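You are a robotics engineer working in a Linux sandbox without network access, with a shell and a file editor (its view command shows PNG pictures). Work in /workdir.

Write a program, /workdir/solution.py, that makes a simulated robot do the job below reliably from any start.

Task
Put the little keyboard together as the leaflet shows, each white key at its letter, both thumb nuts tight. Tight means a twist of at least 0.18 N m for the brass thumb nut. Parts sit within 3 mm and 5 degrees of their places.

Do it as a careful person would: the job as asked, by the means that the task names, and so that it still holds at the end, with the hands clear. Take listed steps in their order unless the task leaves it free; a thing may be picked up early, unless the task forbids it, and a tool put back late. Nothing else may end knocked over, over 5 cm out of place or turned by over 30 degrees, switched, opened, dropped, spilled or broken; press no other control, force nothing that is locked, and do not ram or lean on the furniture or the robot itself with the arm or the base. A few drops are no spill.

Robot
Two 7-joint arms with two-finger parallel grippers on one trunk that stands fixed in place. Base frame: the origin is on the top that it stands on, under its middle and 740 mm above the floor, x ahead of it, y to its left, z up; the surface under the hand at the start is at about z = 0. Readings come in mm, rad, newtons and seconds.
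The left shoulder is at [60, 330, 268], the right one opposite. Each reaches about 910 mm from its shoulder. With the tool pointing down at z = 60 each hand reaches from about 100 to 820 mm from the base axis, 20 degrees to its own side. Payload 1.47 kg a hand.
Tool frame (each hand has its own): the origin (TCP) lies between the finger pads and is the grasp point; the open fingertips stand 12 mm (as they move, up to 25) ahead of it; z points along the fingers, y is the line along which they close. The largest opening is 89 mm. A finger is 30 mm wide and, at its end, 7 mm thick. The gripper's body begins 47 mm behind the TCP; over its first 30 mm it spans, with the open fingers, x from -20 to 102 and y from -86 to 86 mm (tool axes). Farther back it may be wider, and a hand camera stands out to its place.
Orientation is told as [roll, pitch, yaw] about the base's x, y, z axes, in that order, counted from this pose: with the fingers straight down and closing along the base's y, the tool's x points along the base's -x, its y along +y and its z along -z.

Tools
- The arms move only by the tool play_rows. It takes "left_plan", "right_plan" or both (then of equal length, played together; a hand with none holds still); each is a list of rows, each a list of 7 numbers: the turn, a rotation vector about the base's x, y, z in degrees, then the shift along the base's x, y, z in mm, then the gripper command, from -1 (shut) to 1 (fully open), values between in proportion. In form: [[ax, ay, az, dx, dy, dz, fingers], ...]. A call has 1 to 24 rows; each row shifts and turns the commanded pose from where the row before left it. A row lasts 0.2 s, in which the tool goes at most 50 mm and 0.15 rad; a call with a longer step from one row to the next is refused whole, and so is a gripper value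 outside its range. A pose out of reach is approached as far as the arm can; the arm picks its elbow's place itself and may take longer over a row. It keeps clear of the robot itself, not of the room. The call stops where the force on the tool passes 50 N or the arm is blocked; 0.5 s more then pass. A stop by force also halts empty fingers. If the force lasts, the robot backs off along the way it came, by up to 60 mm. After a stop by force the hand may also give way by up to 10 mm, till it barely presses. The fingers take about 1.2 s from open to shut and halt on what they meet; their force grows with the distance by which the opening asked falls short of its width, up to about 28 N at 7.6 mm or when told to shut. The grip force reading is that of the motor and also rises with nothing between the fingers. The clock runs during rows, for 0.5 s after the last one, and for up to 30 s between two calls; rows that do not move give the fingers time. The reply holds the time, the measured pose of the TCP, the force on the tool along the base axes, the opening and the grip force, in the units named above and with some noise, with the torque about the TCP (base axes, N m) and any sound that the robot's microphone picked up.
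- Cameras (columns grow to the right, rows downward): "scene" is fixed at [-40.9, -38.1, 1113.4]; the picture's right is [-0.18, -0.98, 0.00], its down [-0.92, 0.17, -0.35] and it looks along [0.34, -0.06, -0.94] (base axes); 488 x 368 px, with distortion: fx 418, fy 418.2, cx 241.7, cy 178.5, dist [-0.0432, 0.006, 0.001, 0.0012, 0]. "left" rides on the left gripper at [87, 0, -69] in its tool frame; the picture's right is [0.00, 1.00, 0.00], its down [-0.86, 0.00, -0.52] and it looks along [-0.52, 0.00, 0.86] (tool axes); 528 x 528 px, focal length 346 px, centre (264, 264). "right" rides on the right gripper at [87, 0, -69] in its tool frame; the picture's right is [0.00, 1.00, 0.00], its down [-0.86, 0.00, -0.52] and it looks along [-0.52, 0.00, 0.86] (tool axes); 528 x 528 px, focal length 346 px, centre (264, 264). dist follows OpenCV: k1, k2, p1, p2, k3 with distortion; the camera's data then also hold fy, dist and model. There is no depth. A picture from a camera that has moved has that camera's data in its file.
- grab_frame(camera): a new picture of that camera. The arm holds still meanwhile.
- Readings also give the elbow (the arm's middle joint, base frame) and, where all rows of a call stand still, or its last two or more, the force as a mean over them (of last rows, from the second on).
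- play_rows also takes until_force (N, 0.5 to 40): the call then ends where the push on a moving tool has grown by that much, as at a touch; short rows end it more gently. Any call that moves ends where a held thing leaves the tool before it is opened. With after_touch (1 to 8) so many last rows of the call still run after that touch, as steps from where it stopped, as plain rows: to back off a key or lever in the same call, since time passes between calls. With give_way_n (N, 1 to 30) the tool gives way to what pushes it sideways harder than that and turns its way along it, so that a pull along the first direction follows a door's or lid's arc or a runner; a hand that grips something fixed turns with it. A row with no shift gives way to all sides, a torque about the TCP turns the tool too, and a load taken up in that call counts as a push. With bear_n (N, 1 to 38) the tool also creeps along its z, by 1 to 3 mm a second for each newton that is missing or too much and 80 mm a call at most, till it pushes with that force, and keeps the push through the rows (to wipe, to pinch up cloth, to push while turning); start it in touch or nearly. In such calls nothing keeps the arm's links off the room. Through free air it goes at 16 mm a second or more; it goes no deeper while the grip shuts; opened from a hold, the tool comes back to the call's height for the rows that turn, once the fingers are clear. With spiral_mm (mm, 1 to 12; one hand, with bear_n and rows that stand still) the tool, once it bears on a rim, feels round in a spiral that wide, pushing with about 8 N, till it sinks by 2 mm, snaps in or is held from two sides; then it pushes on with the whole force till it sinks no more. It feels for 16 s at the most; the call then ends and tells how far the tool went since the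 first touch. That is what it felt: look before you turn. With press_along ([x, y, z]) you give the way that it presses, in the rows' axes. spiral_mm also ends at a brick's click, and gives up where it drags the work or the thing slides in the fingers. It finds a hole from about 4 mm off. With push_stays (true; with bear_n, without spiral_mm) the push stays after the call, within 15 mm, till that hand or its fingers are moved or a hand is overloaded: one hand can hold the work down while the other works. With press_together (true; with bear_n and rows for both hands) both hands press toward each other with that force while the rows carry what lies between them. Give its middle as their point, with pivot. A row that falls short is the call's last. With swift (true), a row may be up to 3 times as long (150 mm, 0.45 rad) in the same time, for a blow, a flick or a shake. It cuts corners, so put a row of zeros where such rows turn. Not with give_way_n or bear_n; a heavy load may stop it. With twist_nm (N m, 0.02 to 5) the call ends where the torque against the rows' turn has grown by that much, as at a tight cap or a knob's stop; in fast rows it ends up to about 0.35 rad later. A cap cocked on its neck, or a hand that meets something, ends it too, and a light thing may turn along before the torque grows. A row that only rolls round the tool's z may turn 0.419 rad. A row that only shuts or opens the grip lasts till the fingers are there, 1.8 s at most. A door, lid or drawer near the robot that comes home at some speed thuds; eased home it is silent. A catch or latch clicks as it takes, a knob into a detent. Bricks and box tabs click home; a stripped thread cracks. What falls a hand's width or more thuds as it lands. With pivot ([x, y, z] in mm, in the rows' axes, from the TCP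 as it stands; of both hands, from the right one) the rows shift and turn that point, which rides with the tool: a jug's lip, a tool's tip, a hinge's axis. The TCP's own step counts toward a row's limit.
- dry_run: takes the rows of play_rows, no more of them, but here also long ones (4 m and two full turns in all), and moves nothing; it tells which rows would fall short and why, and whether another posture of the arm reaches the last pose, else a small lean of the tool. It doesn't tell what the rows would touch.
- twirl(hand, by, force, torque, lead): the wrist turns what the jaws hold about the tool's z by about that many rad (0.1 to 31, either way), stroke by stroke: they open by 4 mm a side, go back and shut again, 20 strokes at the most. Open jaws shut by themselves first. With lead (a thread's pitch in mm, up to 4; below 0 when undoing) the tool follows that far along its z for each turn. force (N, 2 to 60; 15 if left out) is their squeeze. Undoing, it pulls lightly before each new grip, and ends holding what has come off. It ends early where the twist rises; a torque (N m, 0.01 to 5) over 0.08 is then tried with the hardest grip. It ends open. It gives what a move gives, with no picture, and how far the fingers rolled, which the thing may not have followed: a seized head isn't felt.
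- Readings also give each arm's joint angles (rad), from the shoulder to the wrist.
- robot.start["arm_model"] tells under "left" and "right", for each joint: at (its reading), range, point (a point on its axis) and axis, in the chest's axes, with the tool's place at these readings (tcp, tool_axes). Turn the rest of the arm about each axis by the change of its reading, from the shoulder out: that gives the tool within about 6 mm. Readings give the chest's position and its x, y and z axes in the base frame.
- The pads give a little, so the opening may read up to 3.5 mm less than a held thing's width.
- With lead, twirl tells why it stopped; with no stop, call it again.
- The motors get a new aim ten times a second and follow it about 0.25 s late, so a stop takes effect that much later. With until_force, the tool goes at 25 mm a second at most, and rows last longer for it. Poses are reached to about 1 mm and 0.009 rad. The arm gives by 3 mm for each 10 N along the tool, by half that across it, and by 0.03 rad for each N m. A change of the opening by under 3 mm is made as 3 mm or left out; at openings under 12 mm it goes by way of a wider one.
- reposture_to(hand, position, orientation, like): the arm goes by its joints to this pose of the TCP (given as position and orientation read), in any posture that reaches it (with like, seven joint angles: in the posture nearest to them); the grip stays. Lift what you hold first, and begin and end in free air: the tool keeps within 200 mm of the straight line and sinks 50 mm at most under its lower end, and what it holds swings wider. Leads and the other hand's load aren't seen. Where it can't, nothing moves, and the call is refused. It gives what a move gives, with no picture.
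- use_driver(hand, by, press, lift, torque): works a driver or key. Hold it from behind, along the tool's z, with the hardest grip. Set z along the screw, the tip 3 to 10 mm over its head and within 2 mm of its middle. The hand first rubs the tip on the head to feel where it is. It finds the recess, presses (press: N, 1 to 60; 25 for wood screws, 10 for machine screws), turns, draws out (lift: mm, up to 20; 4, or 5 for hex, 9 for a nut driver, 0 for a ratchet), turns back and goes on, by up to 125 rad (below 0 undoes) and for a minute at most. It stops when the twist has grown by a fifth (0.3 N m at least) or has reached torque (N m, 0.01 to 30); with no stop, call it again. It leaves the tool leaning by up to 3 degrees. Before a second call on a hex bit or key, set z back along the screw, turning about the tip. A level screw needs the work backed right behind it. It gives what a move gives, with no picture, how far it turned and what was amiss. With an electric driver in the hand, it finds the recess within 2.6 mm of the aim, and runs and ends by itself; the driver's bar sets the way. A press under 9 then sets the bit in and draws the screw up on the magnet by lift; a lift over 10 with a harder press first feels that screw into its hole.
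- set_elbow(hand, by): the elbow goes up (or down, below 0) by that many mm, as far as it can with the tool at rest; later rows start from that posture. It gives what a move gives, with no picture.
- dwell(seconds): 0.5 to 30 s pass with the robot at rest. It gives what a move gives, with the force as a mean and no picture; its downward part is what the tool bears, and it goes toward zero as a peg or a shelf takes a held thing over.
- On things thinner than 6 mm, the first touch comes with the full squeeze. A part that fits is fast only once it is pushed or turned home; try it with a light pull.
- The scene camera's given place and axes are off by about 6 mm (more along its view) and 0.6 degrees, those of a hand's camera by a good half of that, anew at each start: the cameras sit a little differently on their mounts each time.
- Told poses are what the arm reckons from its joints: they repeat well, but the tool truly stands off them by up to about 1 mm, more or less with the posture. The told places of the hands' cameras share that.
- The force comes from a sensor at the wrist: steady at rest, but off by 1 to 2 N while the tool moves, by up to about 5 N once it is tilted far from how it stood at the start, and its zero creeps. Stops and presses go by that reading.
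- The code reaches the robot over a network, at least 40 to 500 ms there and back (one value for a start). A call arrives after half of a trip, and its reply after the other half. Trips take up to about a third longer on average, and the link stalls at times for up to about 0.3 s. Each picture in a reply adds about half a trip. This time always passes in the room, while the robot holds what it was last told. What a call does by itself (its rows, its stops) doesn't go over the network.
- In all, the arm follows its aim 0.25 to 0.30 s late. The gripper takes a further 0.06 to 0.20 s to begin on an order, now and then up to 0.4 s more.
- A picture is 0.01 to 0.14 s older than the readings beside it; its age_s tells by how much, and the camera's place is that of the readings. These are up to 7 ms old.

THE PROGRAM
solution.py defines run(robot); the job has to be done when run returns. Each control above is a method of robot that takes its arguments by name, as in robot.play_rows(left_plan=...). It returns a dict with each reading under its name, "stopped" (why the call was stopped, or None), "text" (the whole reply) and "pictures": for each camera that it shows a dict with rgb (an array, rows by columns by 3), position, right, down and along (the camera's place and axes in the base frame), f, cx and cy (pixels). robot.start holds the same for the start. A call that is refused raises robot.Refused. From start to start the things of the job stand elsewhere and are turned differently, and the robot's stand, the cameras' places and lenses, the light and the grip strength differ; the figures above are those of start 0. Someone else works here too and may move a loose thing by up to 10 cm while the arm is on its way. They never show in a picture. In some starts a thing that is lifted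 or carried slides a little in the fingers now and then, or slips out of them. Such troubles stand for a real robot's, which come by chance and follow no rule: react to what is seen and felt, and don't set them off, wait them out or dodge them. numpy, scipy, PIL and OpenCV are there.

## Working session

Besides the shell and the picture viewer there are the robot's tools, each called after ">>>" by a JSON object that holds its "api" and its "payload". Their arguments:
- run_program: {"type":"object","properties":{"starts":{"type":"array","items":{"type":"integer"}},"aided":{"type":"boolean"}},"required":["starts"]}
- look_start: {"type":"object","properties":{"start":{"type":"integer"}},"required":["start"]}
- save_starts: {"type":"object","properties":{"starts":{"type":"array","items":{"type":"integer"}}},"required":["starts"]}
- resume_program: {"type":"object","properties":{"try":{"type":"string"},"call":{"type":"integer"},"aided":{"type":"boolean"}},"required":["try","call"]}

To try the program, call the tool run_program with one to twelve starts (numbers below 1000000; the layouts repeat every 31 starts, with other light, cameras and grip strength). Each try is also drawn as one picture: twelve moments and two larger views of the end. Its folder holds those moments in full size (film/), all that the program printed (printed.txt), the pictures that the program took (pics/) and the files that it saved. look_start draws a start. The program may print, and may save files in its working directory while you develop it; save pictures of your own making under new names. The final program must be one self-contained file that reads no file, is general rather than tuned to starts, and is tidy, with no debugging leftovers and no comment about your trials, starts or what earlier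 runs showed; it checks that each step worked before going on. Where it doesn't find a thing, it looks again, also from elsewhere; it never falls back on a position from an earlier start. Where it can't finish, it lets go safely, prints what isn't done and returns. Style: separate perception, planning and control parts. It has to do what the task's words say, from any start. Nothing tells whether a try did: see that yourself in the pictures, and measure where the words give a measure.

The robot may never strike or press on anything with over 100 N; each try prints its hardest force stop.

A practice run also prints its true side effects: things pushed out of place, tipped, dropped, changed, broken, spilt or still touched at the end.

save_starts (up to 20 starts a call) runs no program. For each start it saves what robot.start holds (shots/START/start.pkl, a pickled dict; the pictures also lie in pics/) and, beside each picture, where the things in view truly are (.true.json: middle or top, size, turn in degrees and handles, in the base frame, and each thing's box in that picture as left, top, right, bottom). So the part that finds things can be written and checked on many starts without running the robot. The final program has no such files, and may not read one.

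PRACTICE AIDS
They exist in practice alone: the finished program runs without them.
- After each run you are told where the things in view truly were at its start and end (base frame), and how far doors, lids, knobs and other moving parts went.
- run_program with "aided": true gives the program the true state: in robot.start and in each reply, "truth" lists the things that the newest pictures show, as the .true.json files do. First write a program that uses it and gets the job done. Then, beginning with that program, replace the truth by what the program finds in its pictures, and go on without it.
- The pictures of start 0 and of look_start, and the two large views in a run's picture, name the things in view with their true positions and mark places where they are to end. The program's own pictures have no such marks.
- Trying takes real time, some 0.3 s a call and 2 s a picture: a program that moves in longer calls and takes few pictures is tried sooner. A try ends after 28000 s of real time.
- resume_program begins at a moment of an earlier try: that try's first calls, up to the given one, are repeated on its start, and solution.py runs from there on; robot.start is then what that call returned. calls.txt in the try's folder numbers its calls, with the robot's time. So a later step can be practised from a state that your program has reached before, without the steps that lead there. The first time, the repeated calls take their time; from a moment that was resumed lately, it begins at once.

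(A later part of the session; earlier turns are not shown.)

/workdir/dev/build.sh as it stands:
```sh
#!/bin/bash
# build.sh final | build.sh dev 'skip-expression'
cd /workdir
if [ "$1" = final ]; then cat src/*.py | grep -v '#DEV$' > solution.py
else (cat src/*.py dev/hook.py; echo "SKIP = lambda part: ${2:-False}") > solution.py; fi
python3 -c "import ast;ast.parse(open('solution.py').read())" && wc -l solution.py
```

```bash
cd /workdir; dev/build.sh final; cat src/10_geometry.py src/20_kit.py
```

```text
2027 solution.py
"""Puts the little keyboard together as its leaflet shows.

Lengths are in mm, angles in rad. A pose is a 4 x 4 matrix in the base frame.
The file has five parts: geometry, the kit's shapes, perception, planning and
control, followed by the job that ties them together.
"""
import collections
import functools
import itertools

import cv2
import numpy as np
from scipy.spatial import ConvexHull
from scipy.spatial.transform import Rotation

# =============================================================================
# Geometry
# =============================================================================

X, Y, Z = np.eye(3)


def unit(v):
    v = np.asarray(v, float)
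    return v / np.maximum(np.linalg.norm(v, axis=-1, keepdims=True), 1e-12)


def pose(position=(0, 0, 0), axes=None):
    m = np.eye(4)
    m[:3, 3] = position
    if axes is not None:
        m[:3, :3] = axes
    return m


def shift(x=0.0, y=0.0, z=0.0):
    return pose((x, y, z))


def turn(vector):
    return pose(axes=cv2.Rodrigues(np.asarray(vector, float))[0])


def turn_vector(m):
    return Rotation.from_matrix(m[:3, :3]).as_rotvec()


def inverse(m):
    return pose(-m[:3, :3].T @ m[:3, 3], m[:3, :3].T)


def apply(m, points):
    return np.asarray(points, float) @ m[:3, :3].T + m[:3, 3]


def nudged(m, step):
    """The pose shifted by step[:3] and turned about its own origin by step[3:]."""
    return pose(m[:3, 3] + step[:3], turn(step[3:])[:3, :3] @ m[:3, :3])


def difference(a, b):
    """The step that nudges pose b onto pose a."""
    return np.r_[a[:3, 3] - b[:3, 3], turn_vector(a[:3, :3] @ b[:3, :3].T)]


def heading(v):
    return float(np.arctan2(v[1], v[0]))


def wrap(angle):
    return (angle + np.pi) % (2 * np.pi) - np.pi


def angle_between(a, b):
    return float(np.arccos(np.clip(unit(a) @ unit(b), -1, 1)))


def levelled(m, centre):
    """The pose tipped about a point of its own until its steepest axis is plumb."""
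    steepest = np.abs(m[2, :3]).argmax()
    up = m[:3, steepest] * np.sign(m[2, steepest])
    return nudged(m @ pose(centre), np.r_[0, 0, 0, unit(np.cross(up, Z)) * angle_between(up, Z)]) @ pose(-centre)


class Solid:
    """A convex body, given by its corners."""

    def __init__(self, corners, paint=None):
        hull = ConvexHull(np.array(corners, float))
        self.corners, self.paint = hull.points[hull.vertices], paint
        planes = []
        for plane in hull.equations:
            if not planes or np.abs(np.array(planes) - plane).max(1).min() > 1e-4:
                planes.append(plane)
        self.planes = np.array(planes)

    def edges(self):
        """Yields each edge's ends, and for its two faces the normal and the span."""
        on = np.abs(self.corners @ self.planes[:, :3].T + self.planes[:, 3]) < 1e-3
        shared = on.T.astype(int) @ on
        for pair in np.argwhere(np.triu(shared, 1) == 2):
            a, b = self.corners[on[:, pair].all(1)]
            along = unit(b - a)
            spans = []
            for face in pair:
                across = self.corners[on[:, face]] - a
                across -= np.outer(across @ along, along)
                spans.append(across[np.argmax((across ** 2).sum(1))])
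            yield a, b, self.planes[pair, :3], np.array(spans)


def box(xs, ys, zs, paint=None):
    return Solid(list(itertools.product(xs, ys, zs)), paint)


def prism(xs, profile, paint=None):
    """A profile of (y, z) points drawn out along x."""
    return Solid([(x, y, z) for x in xs for y, z in profile], paint)


def circle(centre, radius, axis=2, count=16):
    angles = np.arange(count) * 2 * np.pi / count
    ring = radius * np.c_[np.cos(angles), np.sin(angles), np.zeros(count)]
    return np.roll(ring, axis + 1, 1) + centre


def cylinder(centre, radius, length, axis=2, count=16, paint=None):
    ring, half = circle(centre, radius, axis, count), np.eye(3)[axis] * length / 2
    return Solid(np.r_[ring - half, ring + half], paint)


def rectangle(xs, ys, z):
    return np.array([(xs[i], ys[j], z) for i, j in ((0, 0), (1, 0), (1, 1), (0, 1))], float)


class Body:
    """A union of solids that can be asked for distances and lines of sight."""

    def __init__(self, solids):
        self.solids = solids
        self.corners = np.vstack([s.corners for s in solids])
        self.planes = np.vstack([s.planes for s in solids])
        self.firsts = np.cumsum([0] + [len(s.planes) for s in solids[:-1]])
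        self.low, self.high = self.corners.min(0), self.corners.max(0)
        self.middle = (self.low + self.high) / 2

    def distance(self, points):
        """A lower bound of each point's distance; below zero inside."""
        heights = points @ self.planes[:, :3].T + self.planes[:, 3]
        return np.maximum.reduceat(heights, self.firsts, 1).min(1)

    def leaves(self, points, rays):
        """At what share of its length each ray last leaves the body; 0 where it misses."""
        rays = rays + 1e-9
        slabs = np.sort([(self.low - points) / rays, (self.high - points) / rays], 0)
        near = np.maximum(slabs[0].max(1), 0) < np.minimum(slabs[1].min(1), 1)
        shares = np.zeros(len(points))
        if near.any():
            start = points[near] @ self.planes[:, :3].T + self.planes[:, 3] + 0.15
            rate = rays[near] @ self.planes[:, :3].T + 1e-12
            cross = -start / rate
            enter = np.maximum.reduceat(np.where(rate < 0, cross, 0), self.firsts, 1).clip(0, None)
            leave = np.minimum.reduceat(np.where(rate > 0, cross, 1), self.firsts, 1).clip(None, 1)
            shares[near] = np.where(enter < leave, leave, 0).max(1)
        return shares


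class Shape(Body):
    """A body with points sampled along its edges and along outlines marked on it.

    Seams between solids of one paint are left out, and so are "rounded" solids.
    """

    def __init__(self, solids, marks=(), spacing=2.5):
        super().__init__(solids)
        self.marks = marks
        lines = [(*edge, s.paint, False) for s in solids for edge in s.edges()]
        for outline, normal in marks:
            for a, b in zip(outline, np.roll(outline, 1, 0)):
                across = 5 * unit(np.cross(normal, b - a))
                lines.append((a, b, np.array([normal, normal]), np.array([across, -across]), None, True))
        rows = []
        for a, b, normals, spans, paint, marked in lines:
            count = max(1, round(np.linalg.norm(b - a) / spacing))
            rows += [(a + (b - a) * (k + 0.5) / count, unit(b - a), normals, spans, paint, marked)
                     for k in range(count)]
        points, tangents, normals, spans, paints, marked = (np.array(c) for c in zip(*rows))
        keep = paints != "rounded"
        for paint in {s.paint for s in solids}:
            alike = Body([s for s in solids if s.paint == paint])
            own = (paints == paint) & ~marked
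            for side in (0, 1):
                beside = points[own] + 0.1 * (normals[own, side] + unit(spans[own, side]))
                keep[own] &= alike.distance(beside) > 0
        self.points, self.tangents = points[keep], tangents[keep]
        self.normals, self.spans, self.marked = normals[keep], spans[keep], marked[keep]
        self.sharp = self.marked | ((self.normals[:, 0] * self.normals[:, 1]).sum(1) < 0.6)


def joined(placed, spacing):
    """One shape made of several (shape, pose) pairs."""
    return Shape([Solid(apply(where, s.corners), s.paint) for shape, where in placed for s in shape.solids],
                 [(apply(where, line), where[:3, :3] @ normal)
                  for shape, where in placed for line, normal in shape.marks], spacing)


def gap(first, second, horizon=30.0):
    """The distance between two lists of (shape, pose) pairs, as far as it is below a horizon."""
    least = horizon
    for pair in itertools.product(first, second):
        for (body, place), (other, where) in (pair, pair[::-1]):
            points = apply(inverse(place) @ where, np.r_[other.corners, other.points])
            points = points[((points > body.low - least) & (points < body.high + least)).all(1)]
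            if len(points):
                least = min(least, body.distance(points).min())
    return least


# =============================================================================
# The kit's shapes
# =============================================================================
# Chassis frame: origin under its middle, x from the low to the high notes,
# y towards the hinge pins, z up. A part's axes are parallel to these when it
# is seated; a key's origin lies under its hole.

BOARD_SIZE = (360.0, 900.0)
BOARD_TOP = 11.0
BENCH_ENDS, BENCH_BACK = 690.0, 410.0  # from the board's middle; beyond them stands other furniture

KEY_PITCH = 23.5
KEYS_FROM, KEYS_TO = -60.0, 128.0
LANES = [3 * KEY_PITCH / 5] * 5 + [4 * KEY_PITCH / 7] * 7 + [KEY_PITCH]
PIN_X = KEYS_FROM + np.cumsum(LANES) - np.array(LANES) / 2
PIN_Y, PIN_TOP = 69.75, 41.0
STUD_X, STUD_TOP = (-73.0, 141.0), 57.2
WHEEL_X, WHEEL_Y, BLOCK_TOP = (-131.0, -95.0), -40.3, 50.5
KEY_SEAT, WHEEL_SEAT, COVER_SEAT, NUT_SEAT = 18.3, 42.5, 28.8, 45.6

WHITE_LANES = {"C": 0, "D": 2, "E": 4, "F": 5, "G": 7, "A": 9, "B": 11, "C'": 12}
BLACK_LANES = (1, 3, 6, 8, 10)
WHITE_HEIGHT, HEAD_WIDTH, BLACK_HEIGHT, BLACK_WIDTH, TAB_HEIGHT, TAB_WIDTH = 17.9, 22.5, 29.7, 11.4, 9.9, 12.0
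STICKER_Y, STICKER_RADIUS = -124.2, 8.5
WHEEL_RADIUS, WHEEL_WIDTH = 24.6, 13.8
COVER_SIZE = (236.0, 31.8, 17.0)
NUT_RADIUS, NUT_HEIGHT, NUT_COLLAR, NUT_THREAD = 13.0, 15.7, 5.1, 6.1


def head_x(letter):
    """Where a white key's head and its letter lie along the chassis."""
    return KEYS_FROM + KEY_PITCH * (list(WHITE_LANES).index(letter) + 0.5)


def head_offset(letter):
    return head_x(letter) - PIN_X[WHITE_LANES[letter]]


def chassis_shape():
    keys, deck, rail = (KEYS_FROM, KEYS_TO), 15.0, 18.6
    solids = [box((-155, 155), (-91.5, 91.5), (0, deck), "rounded")]
    solids += [prism((s * 155, s * 167), [(-93, 0), (93, 0), (93, 37), (-55, 37), (-93, 23)], "rounded")
               for s in (-1, 1)]
    solids += [box(keys, ys, (deck, rail), "felt") for ys in ((55.6, 77.6), (-22.2, -8.2), (-70.2, -42.2))]
    solids.append(box(keys, (-2.1, 47.7), (deck, 16.4), "circuit"))
    for x in PIN_X:
        rings = [circle((x, PIN_Y, z), r, count=8) for z, r in ((rail, 2), (35, 2), (PIN_TOP, 0.6))]
        solids.append(Solid(np.vstack(rings), "brass"))
    for x in STUD_X:
        solids.append(cylinder((x, PIN_Y, (deck + COVER_SEAT) / 2), 7.5, COVER_SEAT - deck, 2, 8, "rounded"))
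        solids.append(cylinder((x, PIN_Y, (COVER_SEAT + STUD_TOP) / 2), 3.1, STUD_TOP - COVER_SEAT, 2, 12, "steel"))
    solids += [box((-152.7, -73.3), ys, (deck, BLOCK_TOP), "block") for ys in ((-74, -69), (-11.2, -6.5))]
    for xs in ((-152.7, -139.5), (-122.5, -103.5), (-86.5, -73.3)):
        solids.append(box(xs, (WHEEL_Y - 3.6, WHEEL_Y + 3.6), (deck, 39.8), "block"))
        for s, end in ((-1, -69), (1, -11.2)):
            notch = [(WHEEL_Y + s * y, z) for y, z in ((7.4, BLOCK_TOP), (3.6, 46.8), (3.6, deck))]
            solids.append(prism(xs, [(end, deck), (end, BLOCK_TOP), *notch], "block"))
    marks = [(rectangle(keys, (-90.9, -74.5), deck), Z)]
    marks += [(circle((x, 22.6, 18), 4, count=10), Z) for x in PIN_X]
    for x in map(head_x, WHITE_LANES):
        solids.append(Solid([(x + s * half, y, z) for s in (-1, 1) for y in (-58.2, -50.2)
                             for half, z in ((8.6, rail), (8.6, 24.5), (5.1, 31.5))], "post"))
        marks.append((rectangle((x - 9.9, x + 9.9), (-90.9, -74.5), deck), Z))
    return Shape(solids, marks, spacing=4.0)


def key_tab():
    hole = circle((0, 0, TAB_HEIGHT), 2.6, count=12)
    return box((-TAB_WIDTH / 2, TAB_WIDTH / 2), (-17.3, 6.8), (0, TAB_HEIGHT)), (hole, Z)


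def white_key_shape(letter):
    middle, tail = head_offset(letter), (LANES[WHITE_LANES[letter]] - 1) / 2
    head = (middle - HEAD_WIDTH / 2, middle + HEAD_WIDTH / 2)
    tab, hole = key_tab()
    solids = [tab, box((-tail, tail), (-96, -17.3), (0, WHITE_HEIGHT)),
              box(head, (-140.2, -96), (0, WHITE_HEIGHT)), box(head, (-142, -140.2), (15.6, WHITE_HEIGHT))]
    sticker = circle((middle, STICKER_Y, WHITE_HEIGHT), STICKER_RADIUS, count=20)
    hollow = rectangle((middle - 9.3, middle + 9.3), (-138, -98), 0)
    return Shape(solids, [hole, (sticker, Z), (hollow, -Z)])


def black_key_shape():
    tab, hole = key_tab()
    profile = [(-95, 0), (-95, 18), (-90.3, BLACK_HEIGHT), (-17.3, BLACK_HEIGHT), (-17.3, 0)]
    return Shape([tab, prism((-BLACK_WIDTH / 2, BLACK_WIDTH / 2), profile)], [hole], spacing=2.0)


def wheel_shape():
    return Shape([cylinder((0, 0, 0), WHEEL_RADIUS, WHEEL_WIDTH, 0, 32),
                  cylinder((0, 0, 0), 2.8, 30, 0, 10, "steel")])


def cover_shape():
    length, width, height = COVER_SIZE
    reach = (STUD_X[1] - STUD_X[0]) / 2
    marks = [(circle((s * reach, 0, z), 3.7, count=12), normal)
             for s in (-1, 1) for z, normal in ((height, Z), (0, -Z))]
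    marks.append((rectangle((-96, 96), (-13, 13), 0), -Z))
    return Shape([box((-length / 2, length / 2), (-width / 2, width / 2), (0, height))], marks, spacing=3.5)


def nut_shape():
    rim = [circle((0, 0, z), NUT_RADIUS - knurl, count=32) for z, knurl in ((NUT_COLLAR, 0.2), (NUT_HEIGHT, 0.55))]
    solids = [Solid(np.vstack(rim)), cylinder((0, 0, NUT_COLLAR / 2), 7, NUT_COLLAR, 2, 12)]
    return Shape(solids, [(circle((0, 0, z), 3.1, count=12), n) for z, n in ((NUT_HEIGHT, Z), (0, -Z))])


def surroundings_shape():
    """The board with its rack, the bench with what borders it, and the leaflet, in the board's frame."""
    depth, width = np.array(BOARD_SIZE) / 2
    leaflet = [(depth + x, y, z) for x, z in ((24, 0), (160, 270), (200, 270), (200, 0)) for y in (-195, 240)]
    borders = [box((-900, 900), (s * BENCH_ENDS, s * 1200), (0, 200), "rounded") for s in (-1, 1)]
    borders.append(box((BENCH_BACK, 900), (-1200, 1200), (0, 900), "rounded"))
    return Shape([box((-depth, depth), (-width, width), (0, BOARD_TOP)),
                  box((-60, -18), (-300, -195), (BOARD_TOP, BOARD_TOP + 4)),
                  box((-900, 900), (-1200, 1200), (-300, 0), "rounded"), Solid(leaflet), *borders], spacing=8.0)


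CHASSIS, SURROUNDINGS = chassis_shape(), surroundings_shape()
SHOULDERS = np.array([(60.0, 330.0), (60.0, -330.0)])
STAND = Shape([cylinder((*place, 160), 66, 320) for place in SHOULDERS] + [cylinder((10, 0, 500), 50, 1000)],
              spacing=25.0)

# The hand, in its tool frame.
FULL_OPENING = 89.0
CAMERA_PLACE, CAMERA_SLANT = np.array([87.0, 0.0, -69.0]), 0.543


def fingertip(opening):
    """How far the fingertips stand ahead of the TCP; they swing on 55 mm links."""
    return np.sqrt(55 ** 2 - (35.5 - (FULL_OPENING - opening) / 2) ** 2) - 30


@functools.lru_cache(maxsize=None)
def finger_solids(opening):
    half, tip = opening / 2, fingertip(opening)
    outlines = [(15, [(half, tip), (half + 7, tip), (half + 7, tip - 40), (half, tip - 40)]),
                (15, [(half, tip - 15), (half + 11, tip - 17), (half + 11, tip - 41), (half, tip - 41)]),
                (17, [(half + 4, tip - 40), (half + 17, tip - 40), (half + 42, tip - 72),
                      (45, -100), (10, -80), (half + 1, tip - 52)])]
    return [prism((-width, width), [(s * y, z) for y, z in outline])
            for s in (-1, 1) for width, outline in outlines]


def pad_edges(opening):
    """Points on the edges of the pads that stand out in the hand's picture, their tangents, and the way out."""
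    tip = fingertip(opening) - 2
    rows = [((x, s * opening / 2, tip), X, Z) for s in (-1, 1) for x in np.arange(-11, 12, 1.5)]
    rows += [((-14.35, s * opening / 2, tip - z), Z, -X) for s in (-1, 1) for z in np.arange(3, 30, 1.5)]
    return [np.array(column) for column in zip(*rows)]


@functools.lru_cache(maxsize=None)
def hand_shape(narrow, wide):
    """The room that the hand takes up while its fingers move between two openings."""
    fingers = [Solid(np.r_[a.corners, b.corners]) for a, b in zip(finger_solids(narrow), finger_solids(wide))]
    return Shape(fingers + [box((-20, 20), (-45, 45), (-80, -47)), box((-40, 40), (-52, 52), (-150, -77)),
                            box((-68, -40), (-25, 25), (-140, -85)), box((20, 110), (-30, 30), (-125, -47)),
                            cylinder((0, 0, -225), 50, 150, 2, 8)], spacing=6.0)


class Grip:
    """A way to hold a part: where the fingertips end, where they point, and the camera's side."""

    def __init__(self, tips, along, camera_side, width, cost=0.0, lean=0.0, seats=False):
        tips = np.array(tips) - 12 * abs(np.sin(lean)) * along
        axes = np.c_[camera_side, np.cross(along, camera_side), along]
        self.tool = pose(tips, axes) @ turn(Y * lean) @ shift(z=-fingertip(width))
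        self.along, self.width, self.cost, self.seats = along, round(width, 1), cost + abs(lean), seats


def spare_grips(tips, along, across, width, cost=0.5):
    """Grips that serve to move a part or to turn it over, though not to seat it."""
    return [Grip(tips, along, side * across, width, cost, lean)
            for side in (1, -1) for lean in (0, -0.35, 0.35, -0.7, 0.7)]


def tab_grips():
    """Grips on a key's tab, for when nothing else of it is free."""
    return [grip for side in (-1, 1)
            for grip in spare_grips((side * 2.5, 0, TAB_HEIGHT / 2), side * X, Y, TAB_HEIGHT, 1.5)
            + spare_grips((0, 0, TAB_HEIGHT / 2 + side * 2.5), side * Z, Y, TAB_WIDTH, 1.5)]


def turns(axis, count):
    return [turn(axis * 2 * np.pi * k / count) for k in range(count)]


class Part:
    """One loose piece of the kit, and what is known of it.

    paint, footprints: its colour, and the lengths and widths of the patch that it may show from above
    doubt: how easily shadows and other things pass for it
    rests: the ways in which it may lie when that patch runs along x
    symmetries: the turns that leave it as it is
    entry, leeway: how high over its seat it first meets the chassis, and from how far it finds its own way
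    pose, last_seen: where it lies loose, and where it is to be looked for
    seated: its pose in the chassis' frame, once it is in place
    """

    letter, axis, doubt, leeway, needs_turning = None, None, 0.0, 3.5, False
    symmetries = [np.eye(4)]

    def __init__(self, name, shape, seat):
        self.name, self.shape, self.seat = name, shape, seat
        self.pose, self.last_seen, self.seated = None, None, None
        points = np.random.default_rng(0).uniform(shape.low, shape.high, (400, 3))
        self.core = points[shape.distance(points) < -1.5]

    def misfit(self, where):
        """How far a pose in the chassis' frame is from the seat: distance and angle."""
        distance = np.linalg.norm(apply(where, self.shape.middle) - apply(self.seat, self.shape.middle))
        if self.axis is not None:
            return distance, min(angle_between((where @ s)[:3, :3] @ self.axis, self.axis) for s in self.symmetries)
        return distance, min(np.linalg.norm(turn_vector(where @ s)) for s in self.symmetries)

    def fits(self, where, distance=2.5, angle=0.07):
        return bool(np.less(self.misfit(where), (distance, angle)).all())


class WhiteKey(Part):
    paint, footprints, entry = "white", [(146, 18)], PIN_TOP - KEY_SEAT
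    rests = [turn(Z * np.pi / 2) @ way @ roll for roll in turns(Y, 8) for way in turns(Z, 2)]

    def __init__(self, letter):
        lane = WHITE_LANES[letter]
        super().__init__(f"white key {letter}", white_key_shape(letter), shift(PIN_X[lane], PIN_Y, KEY_SEAT))
        self.letter, tail = letter, LANES[lane] - 1
        self.grips = [Grip((0, y, WHITE_HEIGHT - depth), -Z, Y, tail, abs(y + 68) / 100 + (12 - depth) / 40, seats=True)
                      for y in (-76, -68, -56, -40) for depth in (12, 8)]
        for y in (-68, -40):
            self.grips += spare_grips((0, y, 7), -Z, Y, tail) + spare_grips((0, y, 11), Z, Y, tail)
        for side, shallow in itertools.product((-1, 1), (0, 4, 6.5)):
            tips = (head_offset(letter) - side * shallow, -118, WHITE_HEIGHT / 2)
            self.grips += spare_grips(tips, side * X, Y, WHITE_HEIGHT, 0.5 + shallow / 20)
        for side in (-1, 1):
            self.grips += spare_grips((side * 2.5, -34, WHITE_HEIGHT / 2), side * X, Y, WHITE_HEIGHT, 1.0)
            self.grips += spare_grips((head_offset(letter), -122, 9 + side * 2), side * Z, Y, HEAD_WIDTH, 1.0)
        self.grips += tab_grips()


class BlackKey(Part):
    paint, footprints, doubt, entry = "black", [(100, 15), (90, 30)], 0.08, PIN_TOP - KEY_SEAT
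    rests = [turn(Z * np.pi / 2) @ way @ roll for roll in turns(Y, 4) for way in turns(Z, 2)]

    def __init__(self, number, lane):
        super().__init__(f"black key {number}", black_key_shape(), shift(PIN_X[lane], PIN_Y, KEY_SEAT))
        self.grips = [Grip((0, y, BLACK_HEIGHT - 10), -Z, Y, BLACK_WIDTH, abs(y + 56) / 100, seats=True)
                      for y in (-76, -66, -56, -46, -36)]
        for y in (-78, -56, -36):
            self.grips += spare_grips((0, y, 15), -Z, Y, BLACK_WIDTH, 0.5 + abs(y + 56) / 100)
        self.grips += spare_grips((0, -36, 12), Z, Y, BLACK_WIDTH) + tab_grips()
        for side in (-1, 1):
            self.grips += spare_grips((side * 2.5, -80, BLACK_HEIGHT / 2), side * X, Y, BLACK_HEIGHT)
            self.grips += spare_grips((side * 2.5, -32, BLACK_HEIGHT / 2), side * X, Y, BLACK_HEIGHT, 0.7)


class Wheel(Part):
    footprints, entry, leeway, axis = [(42, 42)], BLOCK_TOP + WHEEL_RADIUS - WHEEL_SEAT, 7.0, X
    rests = turns(Z, 12)[:6] + [way @ turn(Y * 1.25) for way in turns(Z, 4)]
    symmetries = [way @ roll for way in turns(Z, 2) for roll in turns(X, 24)]

    def __init__(self, name, paint, x):
        super().__init__(name, wheel_shape(), shift(x, WHEEL_Y, WHEEL_SEAT))
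        self.paint = paint
        self.grips = [Grip((0, 0, 10), -Z, Y, WHEEL_WIDTH, seats=True)]
        self.grips += spare_grips((-4, 0, 0), -X, Z, 2 * WHEEL_RADIUS)


class Cover(Part):
    paint, footprints, entry = "red", [(236, 30)], STUD_TOP - COVER_SEAT
    rests, symmetries = turns(X, 4), turns(Z, 2)

    def __init__(self):
        super().__init__("hinge cover", cover_shape(), shift(np.mean(STUD_X), PIN_Y, COVER_SEAT))
        _, width, height = COVER_SIZE
        self.grips = [Grip((76, 0, height - 8), -Z, side * X, width, seats=True) for side in (-1, 1)]
        for x in (0, 45, 80):
            self.grips += spare_grips((x, 0, height - 11), -Z, X, width, 0.5 + x / 100)
        self.grips += spare_grips((25, 0, 11), Z, X, width)
        for side in (-1, 1):
            self.grips += spare_grips((25, 0, height / 2), side * Y, X, height)


class Nut(Part):
    paint, footprints, entry, leeway, axis = "brass", [(26, 26)], STUD_TOP - NUT_SEAT, 9.0, Z
    rests = turns(X, 2) + [way @ turn(X * np.pi / 2) for way in turns(Z, 8)]
    symmetries = turns(Z, 12)

    def __init__(self, number, x):
        super().__init__(f"thumb nut {number}", nut_shape(), shift(x, PIN_Y, NUT_SEAT))
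        self.needs_turning = True
        self.grips = [Grip((0, 0, NUT_HEIGHT - depth), -Z, X, 2 * NUT_RADIUS, (10 - depth) / 10, seats=True)
                      for depth in (10, 7)]
        self.grips += spare_grips((0, 0, NUT_HEIGHT - 10), -Z, X, 2 * NUT_RADIUS)
        self.grips += [Grip((0, 0, 4), Z, X, 14, 0.5), Grip((0, -4, -11), -Y, Z, 14, 0.5),
                       Grip((0, -4, -11), -Y, -Z, 14, 0.5)]


def kit():
    """The parts, in the order of the leaflet."""
    return ([WhiteKey(letter) for letter in WHITE_LANES]
            + [BlackKey(k + 1, lane) for k, lane in enumerate(BLACK_LANES)]
            + [Wheel("pitch wheel", "orange", WHEEL_X[0]), Wheel("modulation wheel", "grey", WHEEL_X[1]), Cover()]
            + [Nut(k + 1, x) for k, x in enumerate(STUD_X)])
```

```bash
cd /workdir; sed -n 1,380p src/30_perception.py
```

```text
# =============================================================================
# Perception
# =============================================================================

# For each paint: the middle and spread of log(red / green) and log(blue / green), and its brightness.
PAINTS = {
    "white": ((0.0, 0.0), (0.11, 0.12), (85, 300)),
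    "grey": ((0.0, 0.03), (0.11, 0.12), (55, 300)),
    "black": ((0.07, 0.0), (0.16, 0.2), (-20, 70)),
    "red": ((0.75, -0.12), (0.45, 0.28), (15, 300)),
    "orange": ((0.68, -1.0), (0.35, 0.6), (40, 300)),
    "brass": ((0.16, -0.85), (0.24, 0.52), (50, 300)),
    "mat": ((-0.24, -0.14), (0.17, 0.16), (20, 200)),
}
PALEST = {"B": 0.5, "C'": 0.4}  # the share of its label's saturation that a sticker keeps in glare, if not 0.55
IVORY = np.array([1.04, 1.0, 0.93], np.float32)
ON_THE_KEYS = 55.0  # about how high a part lies that has fallen onto the assembly
GLINT = 0.4  # how much a bright colourless spot counts as shiny black

# How far a fit may shift and turn a thing that lies flat, is kept level, or is left free.
FLAT_SLACK = (10, 10, 0.1, 1e-4, 1e-4, 0.1)
LEVEL_SLACK = (20, 20, 0.2, 0.005, 0.005, 0.5)
LOOSE_SLACK = (20, 20, 4, 0.15, 0.15, 0.5)

# How much of a thing's outline the views must bear out.
CERTAIN, BELIEVABLE, CHASSIS_SEEN = 0.74, 0.52, 0.55


class Camera:
    """What is learnt about one hand camera: how it sits on its mount, and how it shows colours."""

    def __init__(self):
        self.told_place, self.mount = None, np.eye(4)
        self.gains = np.ones(3, np.float32)
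        self.letter_hues = self.letter_saturations = None


class View:
    """One picture of a hand camera."""

    def __init__(self, picture, camera, tool, opening):
        self.camera, self.opening = camera, opening
        self.image = np.asarray(picture["rgb"], np.float32)
        self.focal = picture["f"]
        self.centre = np.array([picture["cx"], picture["cy"]]) - 0.5
        u, _, vt = np.linalg.svd(np.c_[picture["right"], picture["down"], picture["along"]])
        self.told = pose(picture["position"], u @ vt)
        if camera.told_place is None:
            camera.told_place = inverse(tool) @ self.told
        self.tool = self.told @ inverse(camera.told_place)
        self.size = np.array(self.image.shape[1::-1])
        self.refresh()

    def refresh(self):
        """Takes over what is now known of the camera."""
        self.pose = self.told @ self.camera.mount
        self.eye = self.pose[:3, 3]
        self.paints = {}
        hand = self.silhouette(finger_solids(round(self.opening)), self.tool)
        hand[-30:] = 1
        self.clear = 1 - cv2.dilate(hand, np.ones((5, 5), np.uint8))

    def balanced(self):
        return cv2.GaussianBlur(self.image, (0, 0), 0.8) * self.camera.gains

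    def paint(self, name):
        """How much each pixel looks like a paint, or like the sticker of a letter."""
        if name not in self.paints:
            likeness = self.like_sticker(name) if name in WHITE_LANES else self.like_paint(name)
            if name == "black":
                likeness = np.maximum(likeness, GLINT * self.paint("grey"))
            self.paints[name] = likeness.astype(np.float32)
        return self.paints[name]

    def like_paint(self, name):
        middle, spread, (darkest, brightest) = PAINTS[name]
        colours = self.balanced()
        chroma = np.log((colours[..., ::2] + 8) / (colours[..., 1:2] + 8))
        chroma[self.image.min(2) > 235] = 0
        light = colours.mean(2)
        return (np.clip(np.minimum(light - darkest, brightest - light) / 20 + 0.5, 0, 1)
                / (1 + (((chroma - middle) / spread) ** 2).sum(2) ** 3))

    def like_sticker(self, letter):
        """Goes by the nearest hue on the chassis' label; pink whose red is clipped would come out violet."""
        hue, saturation, value = cv2.split(cv2.cvtColor(self.balanced(), cv2.COLOR_RGB2HSV))
        red, green, blue = cv2.split(cv2.GaussianBlur(self.image, (0, 0), 0.8))
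        hue[(hue > 270) & (hue < 320) & (red > 225) & (red - blue > (red - green) / 3)] = 320
        index = list(WHITE_LANES).index(letter)
        off = np.abs(wrap(np.radians(hue[..., None] - self.camera.letter_hues)))
        return ((off.argmin(2) == index) & (off[..., index] < 0.4) & (value > 80) & (self.image.min(2) < 240)
                & (saturation > PALEST.get(letter, 0.55) * self.camera.letter_saturations[index]))

    def scale(self, point):
        """Pixels for each mm at a point."""
        return self.focal / max(np.linalg.norm(point - self.eye), 60)

    def local(self, points):
        return (points - self.eye) @ self.pose[:3, :3]

    def project(self, points):
        local = self.local(points)
        return self.centre + self.focal * local[..., :2] / np.maximum(local[..., 2:], 1)

    def silhouette(self, solids, where):
        mask = np.zeros(self.image.shape[:2], np.uint8)
        for solid in solids:
            corners = np.clip(self.project(apply(where, solid.corners)), -4000, 4000)
            cv2.fillConvexPoly(mask, cv2.convexHull(np.round(corners).astype(np.int32)), 1)
        return mask

    def shows(self, points, obstacles=()):
        """Which points lie in the picture, hidden by neither fingers nor obstacles."""
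        pixels = np.round(self.project(points)).astype(int)
        seen = ((pixels > 3) & (pixels < self.size - 4)).all(-1)
        seen[seen] = self.clear[pixels[seen][:, 1], pixels[seen][:, 0]] > 0
        for body, where in obstacles:
            if seen.any():
                back = inverse(where)
                starts = apply(back, points[seen])
                seen[seen] = body.leaves(starts, apply(back, self.eye) - starts) == 0
        return seen

    def sample(self, image, points):
        pixels = self.project(points).astype(np.float32)
        values = cv2.remap(image, pixels if pixels.ndim == 3 else pixels[None], None, cv2.INTER_LINEAR)
        return values if pixels.ndim == 3 else values[0]


class Edges:
    """Points on the edges of a thing, as they fall in one view."""

    def __init__(self, view, points, tangents, where):
        self.view, self.points, self.tangents = view, apply(where, points), tangents @ where[:3, :3].T
        self.pixels = view.project(self.points)
        self.along = unit(view.project(self.points + self.tangents) - self.pixels)
        self.normals = self.along[:, ::-1] * (1, -1)

    def __len__(self):
        return len(self.points)

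    def profiles(self, image, offsets):
        grid = self.pixels[:, None] + offsets[:, None] * self.normals[:, None]
        return sum(cv2.remap(image, (grid + k * self.along[:, None]).astype(np.float32), None,
                             cv2.INTER_CUBIC, borderMode=cv2.BORDER_REPLICATE)
                   for k in (-1.5, -0.5, 0.5, 1.5)) / 4

    def find_edges(self, reach):
        """For each point, the offset in pixels of the likeliest edge and its contrast."""
        offsets = np.arange(-reach - 1.5, reach + 1.6, 0.5)
        profile = self.profiles(self.view.image, offsets)
        slope = np.linalg.norm(profile[:, 2:] - profile[:, :-2], axis=2)
        before, here, after = slope[:, :-2], slope[:, 1:-1], slope[:, 2:]
        contrast = here / (np.abs(profile[:, 2:-2].mean(2)) + 25)
        peak = (here >= before) & (here > after) & (contrast > 0.05)
        merit = peak * np.sqrt(contrast) * np.exp(-(offsets[2:-2] / reach) ** 2)
        place = offsets[2:-2] + 0.25 * (before - after) / np.minimum(before - 2 * here + after, -1e-6)
        best = np.arange(len(self)), merit.argmax(1)
        return place[best] * peak[best], contrast[best] * peak[best]

    def gradients(self):
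        """How far each point moves across its edge, in pixels, for 1 mm along the base axes."""
        local = self.view.local(self.points)
        depth = -(self.normals * local[:, :2]).sum(1) / local[:, 2]
        return (np.c_[self.normals, depth] * self.view.focal / local[:, 2:]) @ self.view.pose[:3, :3].T


class Outline(Edges):
    """The edges of a shape that one view should show."""

    def __init__(self, view, shape, where, obstacles=()):
        sight = apply(inverse(where), view.eye) - shape.points
        facing = np.einsum("nkj,nj->nk", shape.normals, sight) > 0
        rim = facing[:, 0] != facing[:, 1]
        index = np.flatnonzero(rim | (facing.all(1) & shape.sharp))
        edges = Edges(view, shape.points[index], shape.tangents[index], where)
        spans = view.project(apply(where, shape.points[index, None] + shape.spans[index])) - edges.pixels[:, None]
        keep = rim[index] | (np.abs(np.einsum("nkj,nj->nk", spans, edges.normals)).min(1) > 3)
        keep[keep] = view.shows(edges.points[keep], [(shape, where), *obstacles])
        index = index[keep]
        super().__init__(view, shape.points[index], shape.tangents[index], where)
        self.weights = np.where((rim | shape.marked)[index], 1, 0.4)


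def robust_step(jacobian, offsets, weights, scale, stiffness, pull):
    """The step that explains most offsets, drawn towards pull by a stiffness matrix."""
    step = np.zeros(jacobian.shape[1])
    for widen in (3, 2, 1.5, 1, 1, 1):
        w = weights / (1 + ((offsets - jacobian @ step) / (scale * widen)) ** 2)
        step = np.linalg.solve(jacobian.T @ (jacobian * w[:, None]) + stiffness,
                               jacobian.T @ (w * offsets) + stiffness @ pull)
    return step


def fit(shape, where, views, obstacles, slack, reaches, axes=np.eye(3)):
    """Moves a shape onto the edges in the views, looking for them within shrinking reaches (mm).

    slack tells how far it may well shift along and turn about the given axes.
    """
    frame = np.kron(np.eye(2), axes)
    stiffness = frame @ np.diag(3 / np.array(slack) ** 2) @ frame.T
    start = centred = where @ pose(shape.middle)
    for reach in reaches:
        rows, offsets, weights, spans = [], [], [], []
        for view in views:
            outline = Outline(view, shape, where, obstacles)
            if len(outline) < 10:
                continue
            spans.append(max(2.0, reach * view.scale(outline.points.mean(0))))
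            offset, contrast = outline.find_edges(spans[-1])
            g = outline.gradients()
            rows.append(np.c_[g, np.cross(outline.points - centred[:3, 3], g)])
            offsets.append(offset)
            weights.append(np.minimum(contrast / 0.2, 1) * outline.weights)
        if not rows:
            break
        centred = nudged(centred, robust_step(np.vstack(rows), np.concatenate(offsets), np.concatenate(weights),
                                              np.mean(spans) / 4, stiffness, difference(start, centred)))
        where = centred @ pose(-shape.middle)
    return where


def support(shape, where, views, obstacles):
    """The share of the shape's visible edges that the views bear out; rare directions count for more."""
    found, sought = 0.0, 5.0
    for view in views:
        outline = Outline(view, shape, where, obstacles)
        if len(outline):
            tolerance = 0.6 + 0.3 * view.scale(outline.points.mean(0))
            offset, contrast = outline.find_edges(2 * tolerance)
            usual = np.cov(np.r_[outline.normals, -outline.normals].T, bias=True) + 0.03 * np.eye(2)
            weights = outline.weights * (outline.normals @ np.linalg.inv(usual) * outline.normals).sum(1) / 2
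            found += weights @ (np.minimum(contrast / 0.11, 1) ** 2 / (1 + (offset / tolerance) ** 4))
            sought += weights.sum()
    return found / sought


def learn_colours(camera, views, chassis):
    """Takes the colour cast from the chassis' ivory guide posts, and the letters' hues from its label."""
    def colours(points):
        points = apply(chassis, points)
        return np.vstack([v.sample(v.image, points)[v.shows(points, [(CHASSIS, chassis)])] for v in views])

    white = colours([(head_x(letter) + x, -54.2, 31.5) for letter in WHITE_LANES for x in (-2, 0, 2)])
    white = white[white.max(1) <= max(235, np.percentile(white.max(1), 25))]
    camera.gains = np.median(white[:, 1:2] / white, 0) * IVORY
    labels = [np.median(colours([(head_x(letter) + x, y, 15) for x in (-7.5, 7.5) for y in range(-88, -76, 2)]), 0)
              for letter in WHITE_LANES]
    labels = cv2.cvtColor(np.array([labels]) * camera.gains, cv2.COLOR_RGB2HSV)[0]
    camera.letter_hues, camera.letter_saturations, _ = labels.T
    for view in views:
        view.refresh()


def find_fingers(camera, views):
    """Shifts the camera on its mount until the open pads are where the views show their dark edges."""
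    view = views[0]
    light = cv2.GaussianBlur(np.mean([np.log(v.image.mean(2) + 10) for v in views], 0), (0, 0), 1.0)
    points, _, outwards = pad_edges(view.opening)
    shifts = np.array(list(itertools.product(np.arange(-12, 12.1, 0.75), np.arange(-12, 12.1, 0.75), range(-16, 17))))
    seen = [apply(view.tool, points + 2 * side * outwards) - (shifts @ view.pose[:3, :3].T)[:, None] for side in (1, -1)]
    contrast = np.concatenate([np.minimum(view.sample(light, outer) - view.sample(light, inner), 1).mean(1)
                               for outer, inner in zip(*(np.array_split(s, 4) for s in seen))])
    camera.mount = camera.mount @ pose(shifts[contrast.argmax()])
    for view in views:
        view.refresh()


def calibrate(camera, views, chassis):
    """Finds how the camera sits on its mount from views of the chassis and the open pads.

    Gives the chassis' pose and the error that is left, in pixels.
    """
    stiffness = np.diag(1 / np.array([20, 20, 0.02, 1e-4, 1e-4, 0.2, 2, 2, 2, 0.005, 0.005, 0.005]) ** 2)
    for reach in (10, 8, 6, 6, 4, 3, 2, 2):
        rows, offsets, weights = [], [], []
        for view in views:
            outline, pads = Outline(view, CHASSIS, chassis), Edges(view, *pad_edges(view.opening)[:2], view.tool)
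            for edges, span, weight in ((outline, min(reach, reach * 200 / view.eye[2]), 1), (pads, 2.5, 8)):
                if len(edges) > 60:
                    offset, contrast = edges.find_edges(max(2, span))
                    g, axes = edges.gradients(), view.pose[:3, :3]
                    rows.append(np.c_[np.c_[g, np.cross(edges.points - chassis[:3, 3], g)] * (edges is outline),
                                      -g @ axes, -np.cross(edges.points - view.eye, g) @ axes])
                    offsets.append(offset)
                    weights.append(weight * np.minimum(contrast / 0.25, 1))
        offsets, weights = np.concatenate(offsets), np.concatenate(weights)
        level = shift(*chassis[:2, 3], BOARD_TOP) @ turn(Z * heading(chassis[:3, 0]))
        pull = np.r_[difference(level, chassis), difference(np.eye(4), camera.mount)]
        step = robust_step(np.vstack(rows), offsets, weights, reach / 5, stiffness, pull)
        chassis = nudged(chassis, step[:6])
        camera.mount = camera.mount @ nudged(np.eye(4), step[6:])
        for view in views:
            view.refresh()
    return chassis, float(np.median(np.abs(offsets[weights > 0.5])))


class Plan:
    """A grid over a stretch of the bench, to look at it from straight above."""

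    def __init__(self, low, high, cell):
        self.low, self.cell = np.array(low, float), cell
        self.points = np.stack(np.meshgrid(np.arange(low[0], high[0], cell),
                                           np.arange(low[1], high[1], cell), [0.0]), -1)[:, :, 0]

    def layers(self, views, images, height):
        """Each image laid on the grid at a height, and where its view shows that."""
        points = self.points + np.asarray(height)[..., None] * Z
        return (np.array([view.sample(image, points) for view, image in zip(views, images)]),
                np.array([view.shows(points) for view in views]))

    def mosaic(self, views, images, height):
        values, seen = self.layers(views, images, height)
        return ((values * seen).sum(0) / np.maximum(seen.sum(0), 1)).astype(np.float32)

    def read(self, image, points):
        cells = ((points[:, :2] - self.low) / self.cell).astype(np.float32)
        return cv2.remap(image, cells[None], None, cv2.INTER_LINEAR)[0]

    def match(self, image, pattern, radius, headings):
        """The best response at each cell to a pattern(x, y) of weights, and its heading."""
        ticks = self.cell * np.arange(-(radius // self.cell), radius // self.cell + 1)
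        x, y = np.meshgrid(ticks, ticks)
        responses = np.array([
            cv2.filter2D(image, -1, pattern(c * x + s * y, c * y - s * x).astype(np.float32),
                         borderType=cv2.BORDER_CONSTANT)
            for c, s in zip(np.cos(headings), np.sin(headings))])
        return responses.max(0), headings[responses.argmax(0)]


def redness(view):
    red, green, _ = cv2.split(view.balanced())
    return (red - green) / (red + green + 20)


def find_chassis(views):
    """The chassis' rough pose, from its red felt rails and the green circuit board between them."""
    def rails(x, y):
        inside = (x > KEYS_FROM - 12) & (x < KEYS_TO + 20) & (y > -74) & (y < 90)
        keys = (x > KEYS_FROM) & (x < KEYS_TO)
        stripes = sum(sign * ((y > a) & (y < b))
                      for sign, a, b in ((1, 56, 78), (-1, -2, 48), (1, -22, -8), (1, -70, -42)))
        weights = (keys * stripes - (keys * stripes)[inside].mean()) * inside
        return weights / np.abs(weights).sum()

    plan = Plan((100, -750), (750, 750), 3)
    image = plan.mosaic(views, [redness(v) for v in views], BOARD_TOP + 18)
    response, headings = plan.match(image, rails, 180, np.radians(np.arange(0, 360, 3)))
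    best = np.unravel_index(response.argmax(), response.shape)
    if response[best] < 0.12:
        return None
    rough = shift(*plan.points[best][:2], BOARD_TOP) @ turn(Z * headings[best])
    return fit(CHASSIS, rough, views, (), FLAT_SLACK, (8, 6, 4, 3))


def find_board(views):
    """The pose of the board, from its green mat."""
    def mat(x, y):
        beyond = np.maximum(np.abs(x) - BOARD_SIZE[0] / 2, np.abs(y) - BOARD_SIZE[1] / 2) + 3
        return np.where(beyond < 0, 1.0, -1.0 * (beyond < 20))

    plan = Plan((100, -900), (750, 900), 3)
    image = plan.mosaic(views, [v.paint("mat") - 0.2 for v in views], BOARD_TOP)
    response, headings = plan.match(image, mat, 520, np.radians(np.arange(-10, 10.5, 1)))
    best = np.unravel_index(response.argmax(), response.shape)
    return pose(plan.points[best]) @ turn(Z * headings[best])


def patch_pattern(length, width):
    """Weights that answer to a patch of a size with little of its paint around it."""
    def pattern(x, y):
        if length == width:
            beyond = np.hypot(x, y) - width / 2
        else:
            beyond = np.maximum(np.abs(x) - length / 2, np.abs(y) - width / 2)
        inside, around = np.clip(0.5 - beyond / 2, 0, 1), np.clip(3 - np.abs(beyond - 7) / 2, 0, 1)
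        return inside / inside.sum() - 0.9 * around / around.sum()
    return pattern
```

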